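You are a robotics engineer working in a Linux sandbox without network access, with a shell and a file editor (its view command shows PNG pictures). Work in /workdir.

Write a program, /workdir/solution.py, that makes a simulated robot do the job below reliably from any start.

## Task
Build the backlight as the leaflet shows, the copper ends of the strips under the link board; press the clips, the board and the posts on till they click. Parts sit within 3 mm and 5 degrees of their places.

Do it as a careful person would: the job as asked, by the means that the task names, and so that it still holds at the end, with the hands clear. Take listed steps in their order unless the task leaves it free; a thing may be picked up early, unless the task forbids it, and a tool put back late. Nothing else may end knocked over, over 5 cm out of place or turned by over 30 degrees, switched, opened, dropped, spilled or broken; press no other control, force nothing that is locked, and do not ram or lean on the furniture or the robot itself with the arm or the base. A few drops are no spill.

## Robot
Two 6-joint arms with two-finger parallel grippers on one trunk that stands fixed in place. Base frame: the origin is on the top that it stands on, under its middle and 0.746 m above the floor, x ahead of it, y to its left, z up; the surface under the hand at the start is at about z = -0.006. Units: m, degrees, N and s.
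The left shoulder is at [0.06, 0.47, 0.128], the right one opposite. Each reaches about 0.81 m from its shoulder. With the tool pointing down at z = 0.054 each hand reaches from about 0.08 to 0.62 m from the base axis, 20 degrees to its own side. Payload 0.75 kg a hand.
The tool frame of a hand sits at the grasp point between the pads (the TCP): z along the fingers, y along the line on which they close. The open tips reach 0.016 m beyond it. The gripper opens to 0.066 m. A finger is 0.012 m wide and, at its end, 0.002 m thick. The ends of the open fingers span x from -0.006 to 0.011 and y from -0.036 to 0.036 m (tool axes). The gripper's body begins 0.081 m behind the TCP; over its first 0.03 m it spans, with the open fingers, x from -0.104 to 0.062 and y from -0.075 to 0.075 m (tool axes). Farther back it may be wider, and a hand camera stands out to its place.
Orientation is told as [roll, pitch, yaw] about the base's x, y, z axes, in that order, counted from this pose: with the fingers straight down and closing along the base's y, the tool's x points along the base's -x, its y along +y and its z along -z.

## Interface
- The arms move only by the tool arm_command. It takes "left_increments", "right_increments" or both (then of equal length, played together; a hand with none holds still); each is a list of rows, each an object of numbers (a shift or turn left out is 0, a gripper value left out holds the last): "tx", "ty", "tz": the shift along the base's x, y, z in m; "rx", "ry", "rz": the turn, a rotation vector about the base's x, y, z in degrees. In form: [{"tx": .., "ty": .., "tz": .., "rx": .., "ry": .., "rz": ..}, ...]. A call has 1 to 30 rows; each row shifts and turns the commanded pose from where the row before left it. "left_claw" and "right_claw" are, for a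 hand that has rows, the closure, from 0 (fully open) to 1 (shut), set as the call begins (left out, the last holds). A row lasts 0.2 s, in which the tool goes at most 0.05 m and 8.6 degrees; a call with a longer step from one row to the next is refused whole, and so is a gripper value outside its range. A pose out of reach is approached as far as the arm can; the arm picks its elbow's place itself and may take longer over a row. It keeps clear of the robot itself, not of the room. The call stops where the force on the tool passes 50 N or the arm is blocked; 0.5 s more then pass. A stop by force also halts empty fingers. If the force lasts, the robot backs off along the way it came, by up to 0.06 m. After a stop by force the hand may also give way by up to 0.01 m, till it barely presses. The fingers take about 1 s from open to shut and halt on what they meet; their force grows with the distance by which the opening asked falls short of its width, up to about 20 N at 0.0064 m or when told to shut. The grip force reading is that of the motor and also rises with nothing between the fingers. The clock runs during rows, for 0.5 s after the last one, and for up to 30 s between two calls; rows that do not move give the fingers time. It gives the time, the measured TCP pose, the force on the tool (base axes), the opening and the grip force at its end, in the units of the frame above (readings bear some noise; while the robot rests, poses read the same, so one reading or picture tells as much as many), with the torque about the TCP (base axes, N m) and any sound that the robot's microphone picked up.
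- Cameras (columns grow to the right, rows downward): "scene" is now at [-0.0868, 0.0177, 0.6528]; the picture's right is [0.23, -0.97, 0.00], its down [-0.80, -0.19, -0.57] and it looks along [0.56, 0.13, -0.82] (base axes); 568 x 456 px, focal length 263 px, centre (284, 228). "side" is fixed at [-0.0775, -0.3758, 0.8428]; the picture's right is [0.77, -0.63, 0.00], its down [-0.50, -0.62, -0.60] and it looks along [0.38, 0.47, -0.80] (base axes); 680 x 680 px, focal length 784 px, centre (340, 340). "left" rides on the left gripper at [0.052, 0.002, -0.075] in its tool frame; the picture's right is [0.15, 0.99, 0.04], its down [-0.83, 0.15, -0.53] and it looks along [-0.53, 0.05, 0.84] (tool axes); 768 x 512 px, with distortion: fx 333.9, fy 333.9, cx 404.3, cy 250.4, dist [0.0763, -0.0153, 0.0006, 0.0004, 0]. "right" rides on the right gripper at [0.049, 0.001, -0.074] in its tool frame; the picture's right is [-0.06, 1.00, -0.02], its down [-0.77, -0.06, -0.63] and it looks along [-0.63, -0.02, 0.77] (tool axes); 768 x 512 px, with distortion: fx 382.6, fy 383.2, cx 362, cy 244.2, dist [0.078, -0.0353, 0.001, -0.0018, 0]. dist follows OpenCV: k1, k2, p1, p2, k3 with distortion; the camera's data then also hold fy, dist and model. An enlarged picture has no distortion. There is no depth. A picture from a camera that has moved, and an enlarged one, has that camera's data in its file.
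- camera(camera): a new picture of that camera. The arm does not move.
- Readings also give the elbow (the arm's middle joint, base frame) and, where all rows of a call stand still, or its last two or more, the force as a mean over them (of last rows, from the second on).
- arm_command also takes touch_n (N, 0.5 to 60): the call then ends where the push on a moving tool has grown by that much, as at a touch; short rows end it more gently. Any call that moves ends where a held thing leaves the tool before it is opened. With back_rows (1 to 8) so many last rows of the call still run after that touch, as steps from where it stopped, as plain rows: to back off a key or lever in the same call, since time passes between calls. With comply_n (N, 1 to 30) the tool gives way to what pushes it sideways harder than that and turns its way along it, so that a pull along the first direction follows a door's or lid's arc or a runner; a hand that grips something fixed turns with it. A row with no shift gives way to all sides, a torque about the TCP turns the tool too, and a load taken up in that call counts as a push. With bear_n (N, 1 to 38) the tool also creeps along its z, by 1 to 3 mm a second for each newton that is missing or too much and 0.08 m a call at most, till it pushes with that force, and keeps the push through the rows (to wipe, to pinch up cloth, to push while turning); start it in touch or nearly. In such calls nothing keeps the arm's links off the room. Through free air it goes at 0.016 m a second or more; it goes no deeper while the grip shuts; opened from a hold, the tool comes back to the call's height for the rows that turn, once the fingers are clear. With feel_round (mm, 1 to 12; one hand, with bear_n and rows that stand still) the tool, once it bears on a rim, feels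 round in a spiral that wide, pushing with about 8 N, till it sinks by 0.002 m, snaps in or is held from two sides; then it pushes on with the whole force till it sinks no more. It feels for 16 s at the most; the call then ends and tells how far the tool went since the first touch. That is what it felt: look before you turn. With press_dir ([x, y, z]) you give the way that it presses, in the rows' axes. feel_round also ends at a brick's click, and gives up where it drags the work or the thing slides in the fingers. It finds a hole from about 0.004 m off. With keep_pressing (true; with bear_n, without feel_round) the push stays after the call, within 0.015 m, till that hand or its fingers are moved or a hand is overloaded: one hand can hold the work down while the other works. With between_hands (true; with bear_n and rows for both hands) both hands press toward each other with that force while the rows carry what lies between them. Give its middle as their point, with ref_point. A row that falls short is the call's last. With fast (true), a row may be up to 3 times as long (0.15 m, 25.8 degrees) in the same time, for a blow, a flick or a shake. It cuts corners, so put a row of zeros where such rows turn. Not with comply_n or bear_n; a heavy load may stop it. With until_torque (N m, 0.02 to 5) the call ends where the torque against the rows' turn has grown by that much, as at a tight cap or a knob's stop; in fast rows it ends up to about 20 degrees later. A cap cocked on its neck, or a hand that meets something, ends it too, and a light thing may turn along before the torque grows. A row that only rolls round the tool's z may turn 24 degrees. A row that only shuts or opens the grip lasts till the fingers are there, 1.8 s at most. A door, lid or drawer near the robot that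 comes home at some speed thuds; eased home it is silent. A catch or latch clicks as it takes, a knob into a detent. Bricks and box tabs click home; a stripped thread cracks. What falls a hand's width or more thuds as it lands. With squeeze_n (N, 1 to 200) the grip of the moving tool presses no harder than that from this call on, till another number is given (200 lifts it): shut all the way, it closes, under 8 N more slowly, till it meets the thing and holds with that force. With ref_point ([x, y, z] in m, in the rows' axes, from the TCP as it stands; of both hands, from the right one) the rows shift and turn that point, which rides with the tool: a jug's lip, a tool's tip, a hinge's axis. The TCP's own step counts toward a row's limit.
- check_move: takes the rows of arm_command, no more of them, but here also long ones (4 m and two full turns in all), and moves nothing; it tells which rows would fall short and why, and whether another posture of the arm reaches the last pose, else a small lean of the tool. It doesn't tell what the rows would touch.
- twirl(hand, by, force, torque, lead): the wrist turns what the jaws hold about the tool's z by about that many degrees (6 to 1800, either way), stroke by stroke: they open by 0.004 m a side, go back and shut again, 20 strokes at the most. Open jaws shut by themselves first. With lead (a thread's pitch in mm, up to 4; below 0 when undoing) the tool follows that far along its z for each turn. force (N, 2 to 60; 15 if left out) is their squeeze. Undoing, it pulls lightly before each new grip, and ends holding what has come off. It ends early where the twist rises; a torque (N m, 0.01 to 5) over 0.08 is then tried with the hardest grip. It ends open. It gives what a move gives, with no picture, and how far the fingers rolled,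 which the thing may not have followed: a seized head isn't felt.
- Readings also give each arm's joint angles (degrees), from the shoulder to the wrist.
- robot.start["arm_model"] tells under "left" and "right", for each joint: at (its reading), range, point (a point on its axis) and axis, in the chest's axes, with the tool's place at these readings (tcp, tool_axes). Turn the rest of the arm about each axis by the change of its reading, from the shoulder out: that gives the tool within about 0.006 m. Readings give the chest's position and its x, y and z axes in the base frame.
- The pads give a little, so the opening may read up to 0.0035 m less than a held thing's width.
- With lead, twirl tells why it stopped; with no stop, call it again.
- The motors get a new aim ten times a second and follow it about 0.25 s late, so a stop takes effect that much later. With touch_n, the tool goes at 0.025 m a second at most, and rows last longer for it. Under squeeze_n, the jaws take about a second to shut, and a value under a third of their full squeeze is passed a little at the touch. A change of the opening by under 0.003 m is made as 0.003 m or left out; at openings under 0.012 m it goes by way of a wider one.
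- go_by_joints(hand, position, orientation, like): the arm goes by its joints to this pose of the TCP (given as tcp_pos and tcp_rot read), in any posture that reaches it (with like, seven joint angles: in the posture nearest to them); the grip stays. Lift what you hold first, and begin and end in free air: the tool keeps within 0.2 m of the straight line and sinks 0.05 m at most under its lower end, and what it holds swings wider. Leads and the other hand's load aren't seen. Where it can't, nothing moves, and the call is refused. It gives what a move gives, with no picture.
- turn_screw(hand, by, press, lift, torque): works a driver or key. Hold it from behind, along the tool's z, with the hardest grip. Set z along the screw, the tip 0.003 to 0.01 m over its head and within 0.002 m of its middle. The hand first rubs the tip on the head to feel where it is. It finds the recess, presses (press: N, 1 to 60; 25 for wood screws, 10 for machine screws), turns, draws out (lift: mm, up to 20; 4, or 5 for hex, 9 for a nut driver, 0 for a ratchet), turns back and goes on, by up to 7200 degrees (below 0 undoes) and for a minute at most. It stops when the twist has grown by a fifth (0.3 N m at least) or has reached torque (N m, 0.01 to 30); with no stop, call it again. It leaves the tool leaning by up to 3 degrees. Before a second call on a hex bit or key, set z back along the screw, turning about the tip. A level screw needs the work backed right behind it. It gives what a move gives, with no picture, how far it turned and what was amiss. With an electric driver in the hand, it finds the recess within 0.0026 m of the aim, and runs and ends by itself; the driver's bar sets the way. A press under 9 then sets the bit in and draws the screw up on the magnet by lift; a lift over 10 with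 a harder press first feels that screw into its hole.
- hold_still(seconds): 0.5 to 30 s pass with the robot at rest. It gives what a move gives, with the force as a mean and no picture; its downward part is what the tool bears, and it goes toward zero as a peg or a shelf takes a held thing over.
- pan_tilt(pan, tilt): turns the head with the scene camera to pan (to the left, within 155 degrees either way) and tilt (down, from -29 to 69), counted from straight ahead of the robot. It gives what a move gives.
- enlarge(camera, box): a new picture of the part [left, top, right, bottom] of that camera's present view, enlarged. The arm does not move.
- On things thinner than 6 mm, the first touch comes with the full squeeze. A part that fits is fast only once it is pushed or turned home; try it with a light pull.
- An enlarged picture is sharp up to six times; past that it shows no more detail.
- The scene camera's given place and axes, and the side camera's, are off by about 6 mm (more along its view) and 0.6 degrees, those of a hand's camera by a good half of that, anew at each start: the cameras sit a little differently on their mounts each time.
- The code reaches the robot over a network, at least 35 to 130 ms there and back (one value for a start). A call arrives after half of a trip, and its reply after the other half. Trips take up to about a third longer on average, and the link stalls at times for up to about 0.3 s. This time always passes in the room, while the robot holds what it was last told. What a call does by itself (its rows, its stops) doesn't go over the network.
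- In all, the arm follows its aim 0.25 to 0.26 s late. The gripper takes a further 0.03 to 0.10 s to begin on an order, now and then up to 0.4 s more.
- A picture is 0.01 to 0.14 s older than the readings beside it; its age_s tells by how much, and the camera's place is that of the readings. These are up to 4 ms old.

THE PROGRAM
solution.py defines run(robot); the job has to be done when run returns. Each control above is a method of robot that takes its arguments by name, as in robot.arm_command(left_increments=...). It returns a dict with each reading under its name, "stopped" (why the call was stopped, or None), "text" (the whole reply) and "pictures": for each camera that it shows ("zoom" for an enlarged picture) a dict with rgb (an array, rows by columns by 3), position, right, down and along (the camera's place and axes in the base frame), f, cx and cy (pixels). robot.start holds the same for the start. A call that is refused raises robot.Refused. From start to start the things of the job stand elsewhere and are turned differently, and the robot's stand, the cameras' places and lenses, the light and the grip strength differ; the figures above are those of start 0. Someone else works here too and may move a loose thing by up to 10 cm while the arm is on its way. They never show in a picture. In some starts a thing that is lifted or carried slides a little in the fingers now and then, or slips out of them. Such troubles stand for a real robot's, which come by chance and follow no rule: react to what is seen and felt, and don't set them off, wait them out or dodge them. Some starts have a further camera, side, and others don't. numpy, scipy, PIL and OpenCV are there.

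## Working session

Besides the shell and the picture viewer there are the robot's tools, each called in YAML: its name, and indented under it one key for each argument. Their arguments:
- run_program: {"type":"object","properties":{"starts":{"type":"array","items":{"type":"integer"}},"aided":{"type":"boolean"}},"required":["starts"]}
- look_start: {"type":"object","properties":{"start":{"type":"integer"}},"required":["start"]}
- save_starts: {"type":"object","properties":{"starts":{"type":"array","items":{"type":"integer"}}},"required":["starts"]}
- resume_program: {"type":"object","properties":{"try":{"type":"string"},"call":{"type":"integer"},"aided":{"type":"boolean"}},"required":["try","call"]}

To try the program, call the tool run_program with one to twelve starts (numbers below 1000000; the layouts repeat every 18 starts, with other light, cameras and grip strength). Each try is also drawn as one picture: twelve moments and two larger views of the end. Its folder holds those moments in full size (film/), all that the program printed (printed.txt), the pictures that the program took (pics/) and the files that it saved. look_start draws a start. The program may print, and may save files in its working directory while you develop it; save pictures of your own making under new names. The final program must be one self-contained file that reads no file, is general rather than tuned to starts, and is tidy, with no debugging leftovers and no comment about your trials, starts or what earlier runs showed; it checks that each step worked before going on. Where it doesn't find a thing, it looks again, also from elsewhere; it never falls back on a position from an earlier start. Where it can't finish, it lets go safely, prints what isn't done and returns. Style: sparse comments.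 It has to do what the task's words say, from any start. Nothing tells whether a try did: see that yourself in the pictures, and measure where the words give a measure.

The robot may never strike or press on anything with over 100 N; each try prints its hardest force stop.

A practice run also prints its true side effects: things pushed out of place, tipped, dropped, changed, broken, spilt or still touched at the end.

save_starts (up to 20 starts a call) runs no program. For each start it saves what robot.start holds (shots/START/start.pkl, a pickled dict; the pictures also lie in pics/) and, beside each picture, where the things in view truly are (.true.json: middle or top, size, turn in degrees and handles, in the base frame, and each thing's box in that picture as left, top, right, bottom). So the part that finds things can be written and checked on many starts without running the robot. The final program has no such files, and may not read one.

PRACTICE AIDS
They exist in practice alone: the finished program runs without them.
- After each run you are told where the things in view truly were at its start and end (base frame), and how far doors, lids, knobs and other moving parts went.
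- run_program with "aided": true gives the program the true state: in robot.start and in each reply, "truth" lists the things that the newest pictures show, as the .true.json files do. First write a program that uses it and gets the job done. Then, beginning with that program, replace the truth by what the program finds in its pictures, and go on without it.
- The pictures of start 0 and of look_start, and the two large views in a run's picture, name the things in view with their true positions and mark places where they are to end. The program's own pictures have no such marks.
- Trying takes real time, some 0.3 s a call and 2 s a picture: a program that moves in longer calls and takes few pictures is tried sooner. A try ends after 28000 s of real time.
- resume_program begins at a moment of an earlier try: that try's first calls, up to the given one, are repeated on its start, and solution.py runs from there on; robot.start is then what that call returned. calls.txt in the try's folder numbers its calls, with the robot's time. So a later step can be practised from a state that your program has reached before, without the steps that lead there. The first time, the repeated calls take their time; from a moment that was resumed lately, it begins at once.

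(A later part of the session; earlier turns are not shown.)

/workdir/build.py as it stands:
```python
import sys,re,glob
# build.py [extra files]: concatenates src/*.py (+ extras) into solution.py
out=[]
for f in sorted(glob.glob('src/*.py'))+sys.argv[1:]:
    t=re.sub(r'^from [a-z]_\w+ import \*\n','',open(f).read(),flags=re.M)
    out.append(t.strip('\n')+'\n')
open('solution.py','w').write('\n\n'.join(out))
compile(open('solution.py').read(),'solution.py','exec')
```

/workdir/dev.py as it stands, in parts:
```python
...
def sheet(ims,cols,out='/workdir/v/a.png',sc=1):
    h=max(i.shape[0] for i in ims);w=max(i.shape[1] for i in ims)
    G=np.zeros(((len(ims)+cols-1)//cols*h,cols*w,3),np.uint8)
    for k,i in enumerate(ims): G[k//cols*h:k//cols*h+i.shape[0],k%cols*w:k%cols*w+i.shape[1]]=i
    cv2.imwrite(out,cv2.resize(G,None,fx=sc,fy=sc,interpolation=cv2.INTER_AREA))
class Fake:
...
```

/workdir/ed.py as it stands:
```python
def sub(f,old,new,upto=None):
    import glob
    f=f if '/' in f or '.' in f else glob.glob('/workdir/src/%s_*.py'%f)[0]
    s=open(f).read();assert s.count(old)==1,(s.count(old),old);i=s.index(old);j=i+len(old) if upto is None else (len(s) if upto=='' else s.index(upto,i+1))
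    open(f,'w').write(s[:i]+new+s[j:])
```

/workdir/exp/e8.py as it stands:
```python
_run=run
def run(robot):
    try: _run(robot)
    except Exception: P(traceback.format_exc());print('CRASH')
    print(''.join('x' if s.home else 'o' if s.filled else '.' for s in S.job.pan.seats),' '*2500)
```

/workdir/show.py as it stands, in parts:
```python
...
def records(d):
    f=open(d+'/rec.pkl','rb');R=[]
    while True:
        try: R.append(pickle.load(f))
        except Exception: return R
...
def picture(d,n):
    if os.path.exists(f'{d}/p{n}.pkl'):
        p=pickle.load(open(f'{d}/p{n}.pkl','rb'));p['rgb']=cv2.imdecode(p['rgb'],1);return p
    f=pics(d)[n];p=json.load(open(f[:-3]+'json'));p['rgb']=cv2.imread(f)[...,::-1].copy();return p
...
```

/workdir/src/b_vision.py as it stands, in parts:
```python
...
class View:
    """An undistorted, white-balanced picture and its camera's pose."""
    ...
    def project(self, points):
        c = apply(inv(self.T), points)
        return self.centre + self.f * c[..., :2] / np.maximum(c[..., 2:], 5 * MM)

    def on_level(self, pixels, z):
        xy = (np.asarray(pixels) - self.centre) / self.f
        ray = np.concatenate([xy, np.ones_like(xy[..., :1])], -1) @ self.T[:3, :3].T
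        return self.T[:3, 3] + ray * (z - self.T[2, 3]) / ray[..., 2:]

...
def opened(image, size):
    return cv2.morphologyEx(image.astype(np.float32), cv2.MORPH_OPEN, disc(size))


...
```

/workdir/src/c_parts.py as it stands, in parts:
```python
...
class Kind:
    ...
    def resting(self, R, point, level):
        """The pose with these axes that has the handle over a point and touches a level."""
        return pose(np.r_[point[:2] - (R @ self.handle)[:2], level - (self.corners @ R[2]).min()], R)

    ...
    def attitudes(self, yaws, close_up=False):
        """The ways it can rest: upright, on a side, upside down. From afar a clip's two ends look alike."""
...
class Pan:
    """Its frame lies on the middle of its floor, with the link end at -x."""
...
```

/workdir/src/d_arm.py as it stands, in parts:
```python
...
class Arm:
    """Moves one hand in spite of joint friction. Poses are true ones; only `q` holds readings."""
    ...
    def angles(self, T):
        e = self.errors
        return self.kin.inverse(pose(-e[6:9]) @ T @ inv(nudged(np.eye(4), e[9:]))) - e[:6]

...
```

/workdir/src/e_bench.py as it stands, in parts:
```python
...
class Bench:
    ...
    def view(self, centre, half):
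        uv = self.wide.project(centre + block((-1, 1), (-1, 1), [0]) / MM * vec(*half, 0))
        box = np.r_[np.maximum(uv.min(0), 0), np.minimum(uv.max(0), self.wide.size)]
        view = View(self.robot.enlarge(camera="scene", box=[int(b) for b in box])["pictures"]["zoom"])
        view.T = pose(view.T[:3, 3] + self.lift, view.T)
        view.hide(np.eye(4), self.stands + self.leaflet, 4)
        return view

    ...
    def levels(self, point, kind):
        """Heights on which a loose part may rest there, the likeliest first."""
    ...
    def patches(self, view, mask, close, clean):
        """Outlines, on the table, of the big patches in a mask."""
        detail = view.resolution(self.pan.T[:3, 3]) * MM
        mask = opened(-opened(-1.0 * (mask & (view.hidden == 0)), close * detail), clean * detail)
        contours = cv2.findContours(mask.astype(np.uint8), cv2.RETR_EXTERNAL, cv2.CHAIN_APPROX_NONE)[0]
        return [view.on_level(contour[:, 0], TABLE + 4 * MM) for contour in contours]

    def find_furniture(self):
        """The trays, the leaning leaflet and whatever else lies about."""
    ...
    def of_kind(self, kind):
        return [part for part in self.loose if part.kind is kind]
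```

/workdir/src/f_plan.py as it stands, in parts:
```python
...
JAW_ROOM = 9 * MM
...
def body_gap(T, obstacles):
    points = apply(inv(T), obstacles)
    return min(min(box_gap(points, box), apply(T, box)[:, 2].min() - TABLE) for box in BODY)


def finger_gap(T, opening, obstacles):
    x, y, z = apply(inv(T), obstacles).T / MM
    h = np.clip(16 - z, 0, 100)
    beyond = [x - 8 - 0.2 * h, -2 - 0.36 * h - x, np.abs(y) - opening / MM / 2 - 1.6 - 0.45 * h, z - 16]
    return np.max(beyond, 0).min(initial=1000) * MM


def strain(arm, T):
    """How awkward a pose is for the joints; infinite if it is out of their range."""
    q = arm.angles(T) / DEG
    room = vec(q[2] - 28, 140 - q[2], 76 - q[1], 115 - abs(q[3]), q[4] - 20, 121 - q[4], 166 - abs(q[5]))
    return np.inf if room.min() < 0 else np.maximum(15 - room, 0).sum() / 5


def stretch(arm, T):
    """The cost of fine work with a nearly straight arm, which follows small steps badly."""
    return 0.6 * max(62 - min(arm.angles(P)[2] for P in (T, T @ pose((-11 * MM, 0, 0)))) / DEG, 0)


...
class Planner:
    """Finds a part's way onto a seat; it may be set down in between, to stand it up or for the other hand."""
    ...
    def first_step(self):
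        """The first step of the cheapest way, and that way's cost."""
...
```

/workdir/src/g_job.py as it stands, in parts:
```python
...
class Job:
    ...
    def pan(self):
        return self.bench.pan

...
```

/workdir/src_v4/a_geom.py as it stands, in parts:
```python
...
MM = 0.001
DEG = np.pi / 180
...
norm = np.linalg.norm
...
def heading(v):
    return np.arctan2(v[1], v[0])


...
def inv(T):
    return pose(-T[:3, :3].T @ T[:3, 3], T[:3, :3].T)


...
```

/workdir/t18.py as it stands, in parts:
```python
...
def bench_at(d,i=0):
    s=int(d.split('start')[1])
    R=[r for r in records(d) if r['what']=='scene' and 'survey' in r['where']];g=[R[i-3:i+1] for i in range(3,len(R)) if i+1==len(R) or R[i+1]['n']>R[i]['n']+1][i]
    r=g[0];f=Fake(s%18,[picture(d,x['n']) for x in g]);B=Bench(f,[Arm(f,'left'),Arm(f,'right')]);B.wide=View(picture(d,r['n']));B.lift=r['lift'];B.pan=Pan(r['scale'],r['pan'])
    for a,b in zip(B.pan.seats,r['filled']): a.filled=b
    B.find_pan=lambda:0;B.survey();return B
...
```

```bash
cd /workdir && cat > /tmp/q.py <<'EOF'
from t18 import *
for d in ('runs/013_start43','runs/013_start30'):
    B=bench_at(d);print(d,B.pan.T[:2,3],heading(B.pan.T[:,0])/DEG,[t.round() for t in B.trays])
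    k=B.pan.kinds[0]
    for p in B.of_kind(k):
        print(' strip',p.middle/MM,heading(p.T[:,0])/DEG)
        for n in range(9):
            P=Planner(B,p);c,m=P.first_step()
            if m is None: break
            a=m.arm
            print('   ',m.action,a.name,'%.1f'%c,'strain %.1f stretch %.1f body %.0f jaws %.1f'%(strain(a,m.tool),stretch(a,m.tool),body_gap(m.tool,P.obstacles)/MM,finger_gap(m.tool,k.width+JAW_ROOM,P.obstacles if m.action!='fit' else P.all_but_pins)/MM),(a.angles(m.tool)/DEG).round())
            if m.action=='take': m.arm.load=p;m.arm.held=inv(m.tool)@m.T
            else: m.arm.load=None
            p.T=m.T
            if m.action=='fit': m.seat.filled=True;break
        for a in B.arms: a.load=None
        B.loose.remove(p)
EOF
python3 -c "exec(open('/tmp/q.py').read())"; cat show.py | head -40; cat dev.py
```

```text
runs/013_start43 [  0.3   0.1] 176.7260720320119 [array([[211.0, -159.0],
       [288.0, -344.0],
       [514.0, -250.0],
       [437.0, -65.0]], dtype=float32)]
 strip [299.5 300.2   1.4] 173.0
    take left 42.2 strain 0.1 stretch 0.0 body 57 jaws -10.7 [-36.0  14.0 120.0   0.0  46.0 151.0]
    fit left 0.9 strain 0.0 stretch 0.0 body 80 jaws 18.2 [-53.0  29.0  97.0  -0.0  54.0 130.0]
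 strip [343.2 371.4   1.4] -10.000000000000002
    take left 47.3 strain 0.0 stretch 0.0 body 57 jaws -12.5 [-19.0  16.0 117.0   0.0  46.0  -9.0]
    fit left 0.9 strain 0.0 stretch 0.0 body 83 jaws 17.4 [-59.0  38.0  82.0  -0.0  60.0 124.0]
 strip [332.8 411.5   1.4] -10.499999999999972
    take left 0.9 strain 0.0 stretch 0.0 body 57 jaws 16.5 [-12.0  13.0 122.0   0.0  45.0  -2.0]
    fit left 0.9 strain 0.0 stretch 0.0 body 80 jaws 17.4 [-64.0  48.0  63.0  -0.0  68.0 120.0]
runs/013_start30 [  0.4   0.0] -86.6551618817064 [array([[172.0, 390.0],
       [193.0, 230.0],
       [479.0, 266.0],
       [458.0, 427.0]], dtype=float32), array([[285.0, -173.0],
       [309.0, -424.0],
       [511.0, -405.0],
       [487.0, -154.0]], dtype=float32)]
 strip [302.7 270.8   6.6] -176.50000000000003
    take left 0.9 strain 0.0 stretch 0.0 body 81 jaws 11.3 [-40.0  17.0 115.0   0.0  48.0 137.0]
    fit left 0.9 strain 0.0 stretch 0.0 body 81 jaws 15.9 [-63.0  47.0  66.0   0.0  67.0  24.0]
 strip [333.5 312.0   6.6] 179.0
    take left 3.8 strain 0.0 stretch 0.0 body 72 jaws 31.2 [-30.0  18.0 114.0   0.0  48.0 -29.0]
    fit left 3.8 strain 0.0 stretch 2.7 body 84 jaws 15.1 [-56.0  52.0  57.0  -0.0  71.0 -149.0]
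 strip [323.8 369.8   6.6] -179.50000000000003
    take left 14.0 strain 0.0 stretch 0.0 body 63 jaws 22.2 [-21.0  13.0 121.0   0.0  46.0 -21.0]
    fit left 14.0 strain 0.2 stretch 12.1 body 81 jaws 15.1 [-50.0  60.0  42.0  -0.0  78.0 -144.0]
# show.py RUN START n1 n2 ... [c=cols] [s=scale] [raw]: pictures of these calls with overlays -> v/a.png
from dev import *
import json,os
def records(d):
    f=open(d+'/rec.pkl','rb');R=[]
    while True:
        try: R.append(pickle.load(f))
        except Exception: return R
def pics(d):
    ns=[int(l.split()[0]) for l in open(d+'/calls.txt') if 'enlarge' in l]
    fs=sorted(glob.glob(d+'/pics/*_zoom.png'),key=lambda f:int(os.path.basename(f).split('_')[0]))
    return dict(zip(ns,fs))
def picture(d,n):
    if os.path.exists(f'{d}/p{n}.pkl'):
        p=pickle.load(open(f'{d}/p{n}.pkl','rb'));p['rgb']=cv2.imdecode(p['rgb'],1);return p
    f=pics(d)[n];p=json.load(open(f[:-3]+'json'));p['rgb']=cv2.imread(f)[...,::-1].copy();return p
def rundir(run,start): return f'/workdir/runs/{int(run):03d}_start{start}'
if __name__=='__main__':
    d=rundir(*sys.argv[1:3]);R=records(d);opt=dict(a.split('=') for a in sys.argv[3:] if '=' in a);ims=[]
    have=sorted({r['n'] for r in R if r['what'] in('look','scene')});ns=[]
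    for a in sys.argv[3:]:
        if a[0].isdigit(): lo,hi=(a.split('-')*2)[:2] if '-' in a else (a,a);ns+=[n for n in have if int(lo)<=n<=int(hi)]
    for n in ns:
        p=picture(d,n);im=p['rgb'][...,::-1].copy()
        for r in [r for r in R if r['n']==n and 'raw' not in sys.argv]:
            if r['what'] in('look','scene'):
                v=View(p,r['cam']);pan=Pan(r['scale'],r['pan'])
                for s,f in zip(pan.seats,r['filled']): s.filled=f
                for u in v.project(apply(pan.T,pan.marks)): cv2.drawMarker(im,tuple(int(x) for x in np.clip(u,-9999,9999)),(255,0,0),0,7)
                if r['what']=='look': draw(im,v,r['tool'],[Look(fingers(r['w'],0,25),'dark',0)],(0,200,0))
            if r['what']=='outline' and r['kind']!='x':
                k=[k for k in make_kinds(r['scale']) if k.name==r['kind']][0];v=View(p,r['cam'])
                draw(im,v,r['T0'],k.looks,(255,150,0));draw(im,v,r['T'],k.looks)
        cv2.putText(im,str(n),(5,25),0,.9,(0,0,255),2);ims.append(im)
    sheet(ims,int(opt.get('c',min(len(ims),2))),sc=float(opt.get('s',1)))
import sys,pickle,time,glob,importlib
sys.path.insert(0,'/workdir/src')
for f in sorted(glob.glob('/workdir/src/*.py')): globals().update({k:v for k,v in vars(importlib.import_module(f.split('/')[-1][:-3])).items() if not k.startswith('__')})
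np.set_printoptions(linewidth=200,formatter={'float':lambda x:'%5.1f'%x})
def draw(im,v,T,looks,col=(0,0,255),k=1):
    for l in looks:
        p,n=outline(v,T,l,3/k,False)
        for u in v.project(apply(T,p)):
            x,y=np.round((u+.5)*k-.5).astype(int)
            if 0<=x<im.shape[1] and 0<=y<im.shape[0]: im[y,x]=col
def sheet(ims,cols,out='/workdir/v/a.png',sc=1):
    h=max(i.shape[0] for i in ims);w=max(i.shape[1] for i in ims)
    G=np.zeros(((len(ims)+cols-1)//cols*h,cols*w,3),np.uint8)
    for k,i in enumerate(ims): G[k//cols*h:k//cols*h+i.shape[0],k%cols*w:k%cols*w+i.shape[1]]=i
    cv2.imwrite(out,cv2.resize(G,None,fx=sc,fy=sc,interpolation=cv2.INTER_AREA))
class Fake:
    def __init__(s,start,pics): s.start=pickle.load(open(f'/workdir/shots/{start}/start.pkl','rb'));s.pics=pics
    def enlarge(s,**k): return dict(pictures=dict(zoom=s.pics.pop(0)))
def surveyed(s,run=9):
    D=pickle.load(open(f'/workdir/runs/{run:03d}_start{s}/log.pkl','rb'));P=[e['pic'] for e in D['log'][:5]]
    r=Fake(s,[P[i] for i in(4,4,1,2,4,3)]);arms=[Arm(r,'left'),Arm(r,'right')];B=Bench(r,arms);B.wide=View(P[0])
    B.find_pan(True);B.survey();return B,arms,D
```

```bash
cd /workdir && cat > /tmp/q.py <<'EOF'
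from t18 import *
d='runs/013_start43'
B=bench_at(d)
R=[r for r in records(d) if r['what']=='scene' and 'survey' in r['where']]
print([r['n'] for r in R[:6]])
r=R[1];p=picture(d,r['n']);v=View(p,r['cam']);im=p['rgb'][...,::-1].copy()
im2=im.copy()
for u in v.project(B.furniture): cv2.circle(im2,tuple(int(x) for x in np.clip(u,-9999,9999)),0,(0,0,255))
sheet([im,im2,cv2.cvtColor(np.uint8(np.clip(v.blue*600,0,255)),cv2.COLOR_GRAY2BGR)],2,sc=1.4)
EOF
python3 -c "exec(open('/tmp/q.py').read())"
```

```text
[48, 49, 50, 51, 52, 90]
```

View /workdir/v/a.png

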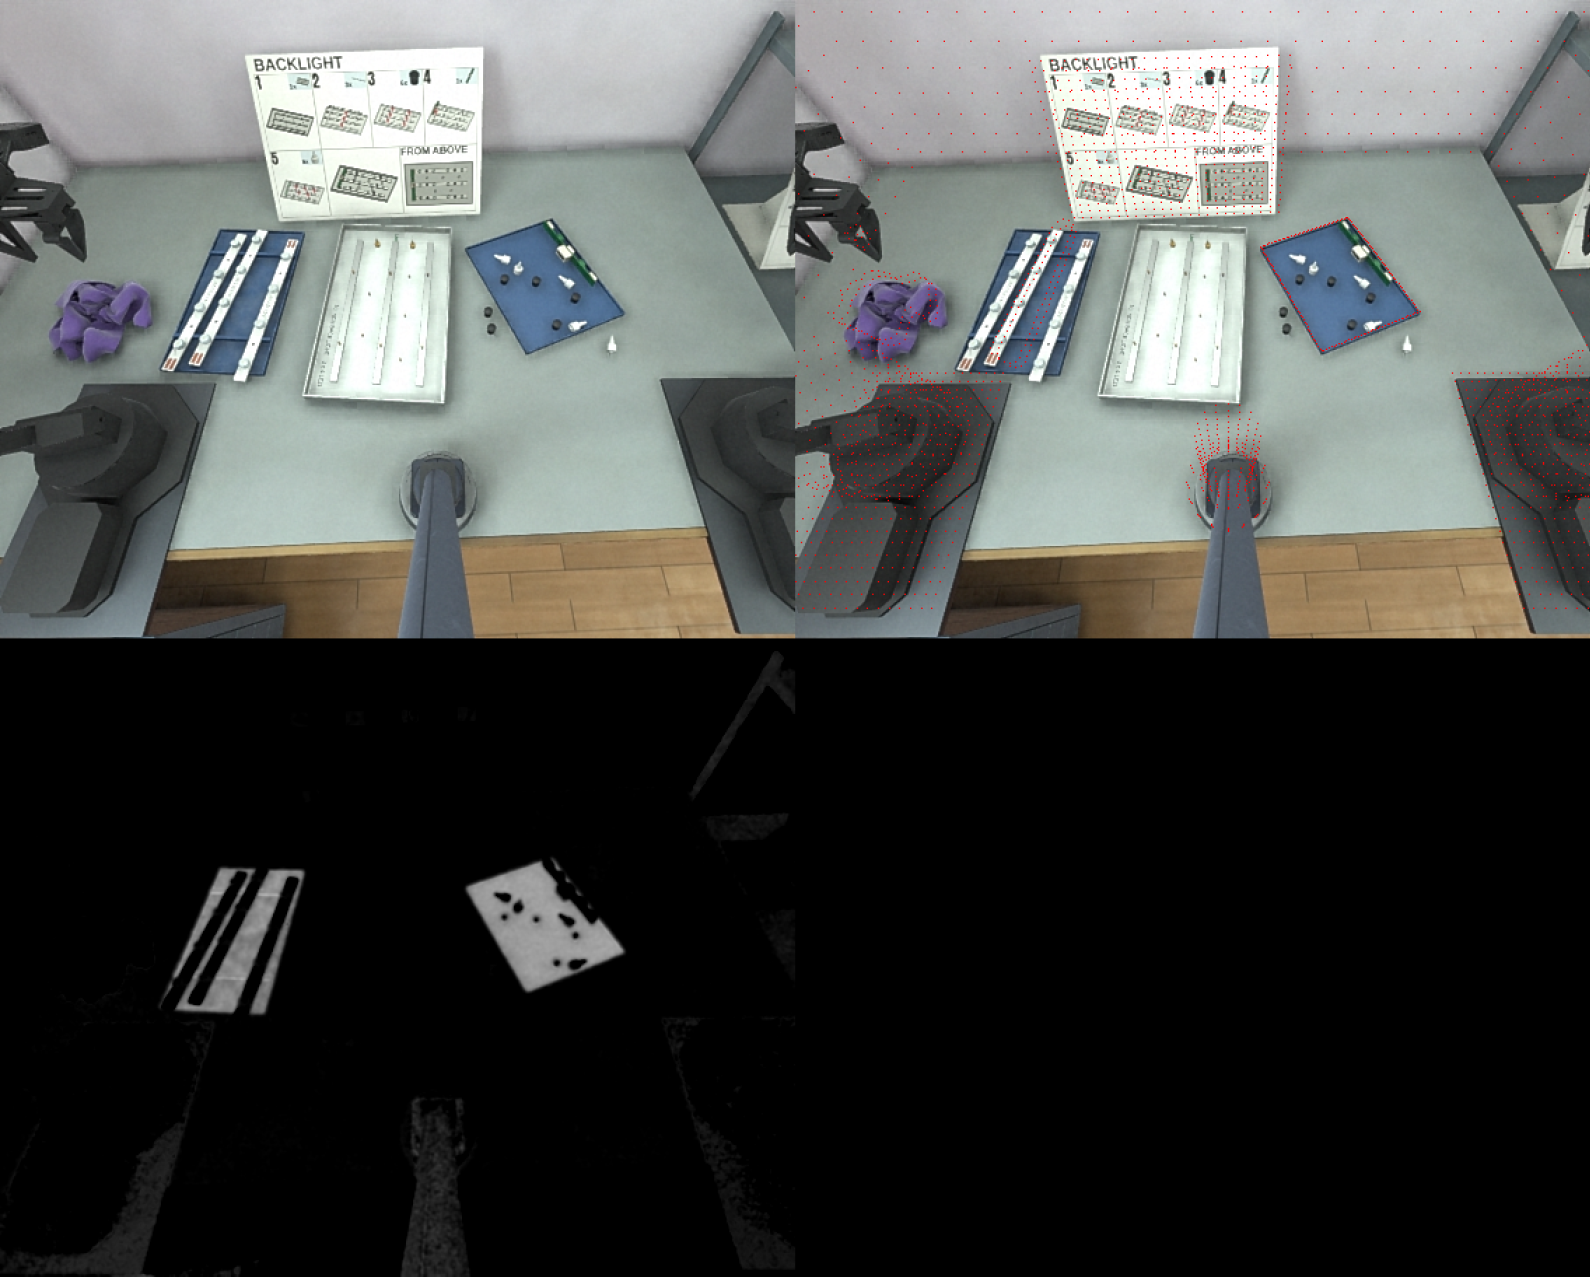

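```bash
cd /workdir && cat > /tmp/p.py <<'EOF'
from ed import sub
sub('e','''        return [kind.resting(R, view.on_level(view.project(point), level + kind.handle[2]), level)
                for R in kind.attitudes(yaws) for level in self.levels(point, kind)]
''','''        level = self.levels(point, kind)[0]
        return [kind.resting(R, view.on_level(view.project(point), level + kind.handle[2]), level) for R in kind.attitudes(yaws)]
''')
sub('e','''        rims = [cv2.minAreaRect(np.float32(patch[:, :2] / MM)) for patch in self.patches(view, opened(view.blue, 2) > 0.2, 34, 10)]
''','''        blue = cv2.medianBlur(view.blue, 3) > 0.2
        rims = [cv2.minAreaRect(np.float32(patch[:, :2] / MM)) for patch in self.patches(view, blue, 40, 10)]
''')
EOF
python3 -c "exec(open('/tmp/p.py').read())"
cat > t19.py <<'EOF'
from show import *
for d in sorted(glob.glob('runs/01[2-9]_start*')):
    s=int(d.split('start')[1])
    R=[r for r in records(d) if r['what']=='scene' and 'survey' in r['where']];G=[R[i-3:i+1] for i in range(3,len(R)) if i+1==len(R) or R[i+1]['n']>R[i]['n']+1];o=[]
    for g in G[:1]+G[1:][-1:]:
        r=g[0];f=Fake(s%18,[picture(d,x['n']) for x in g]);B=Bench(f,[Arm(f,'left'),Arm(f,'right')]);B.wide=View(picture(d,r['n']));B.lift=r['lift'];B.pan=Pan(r['scale'],r['pan'])
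        B.find_furniture();o.append(' '.join('%dx%d'%tuple(sorted((norm(t[1]-t[0])/r['scale'],norm(t[2]-t[1])/r['scale']))) for t in sorted(B.trays,key=lambda t:-t[0,1])))
    print(s,' | '.join(o))
EOF
python3 t19.py
```

```text
18 146x279 175x254 | 146x280 175x255
19 160x285 183x266 | 159x286 183x266
20 184x313 223x288
21 174x326 202x241 | 174x326 202x241
22 169x321 180x264 | 169x322 181x264
23 160x295 204x268 | 161x298 203x269
24 192x310 226x275 | 192x311 228x275
25 169x294 187x234 | 170x296 188x234
26 173x276 176x257 | 175x276 176x257
27 163x267 182x249 | 164x267 183x249
28 173x331 213x259 | 175x332 213x259
29 177x310 198x279 | 177x311 198x278
30 167x297 209x260 | 167x297 209x261
31 189x305 218x257
32 159x305 179x249 | 159x306 179x249
33 155x286 200x231 | 155x287 200x231
34 157x294 173x223
35 168x307 200x274 | 167x308 202x275
37 161x285 180x261 | 162x285 181x261
39 175x327 202x240
41 163x299 203x270 | 163x301 203x270
43 160x287 188x230 | 162x287 187x230
44 172x276 178x261 | 174x278 178x261
46 170x316 211x255 | 173x316 211x254
```

```bash
cd /workdir && python3 t18.py 13 43 30 && python3 build.py exp/log.py exp/e8.py && cp -r src src_v5
```

```text
30 69s s0:L0 s0:L3 s0:L14 c0:R0 c0:R3 c0:R6 c0:R7L0 c0:R7L0 c1:R10L0 b0:R6L0 p1:R16R10L0 p0:R2 p1:R10L0 p1:R22R10R2 p1:R12L4
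43 57s s0:L1 s0:L0 s0:L0 c0:R0 c0:R5 c0:L6 c0:R9 c0:L7 c0:R10L4 b1:R15L7 p0:R2 p1:R11L3 p1:R17L11L0 p1:R11L3 p1:R27L4
```

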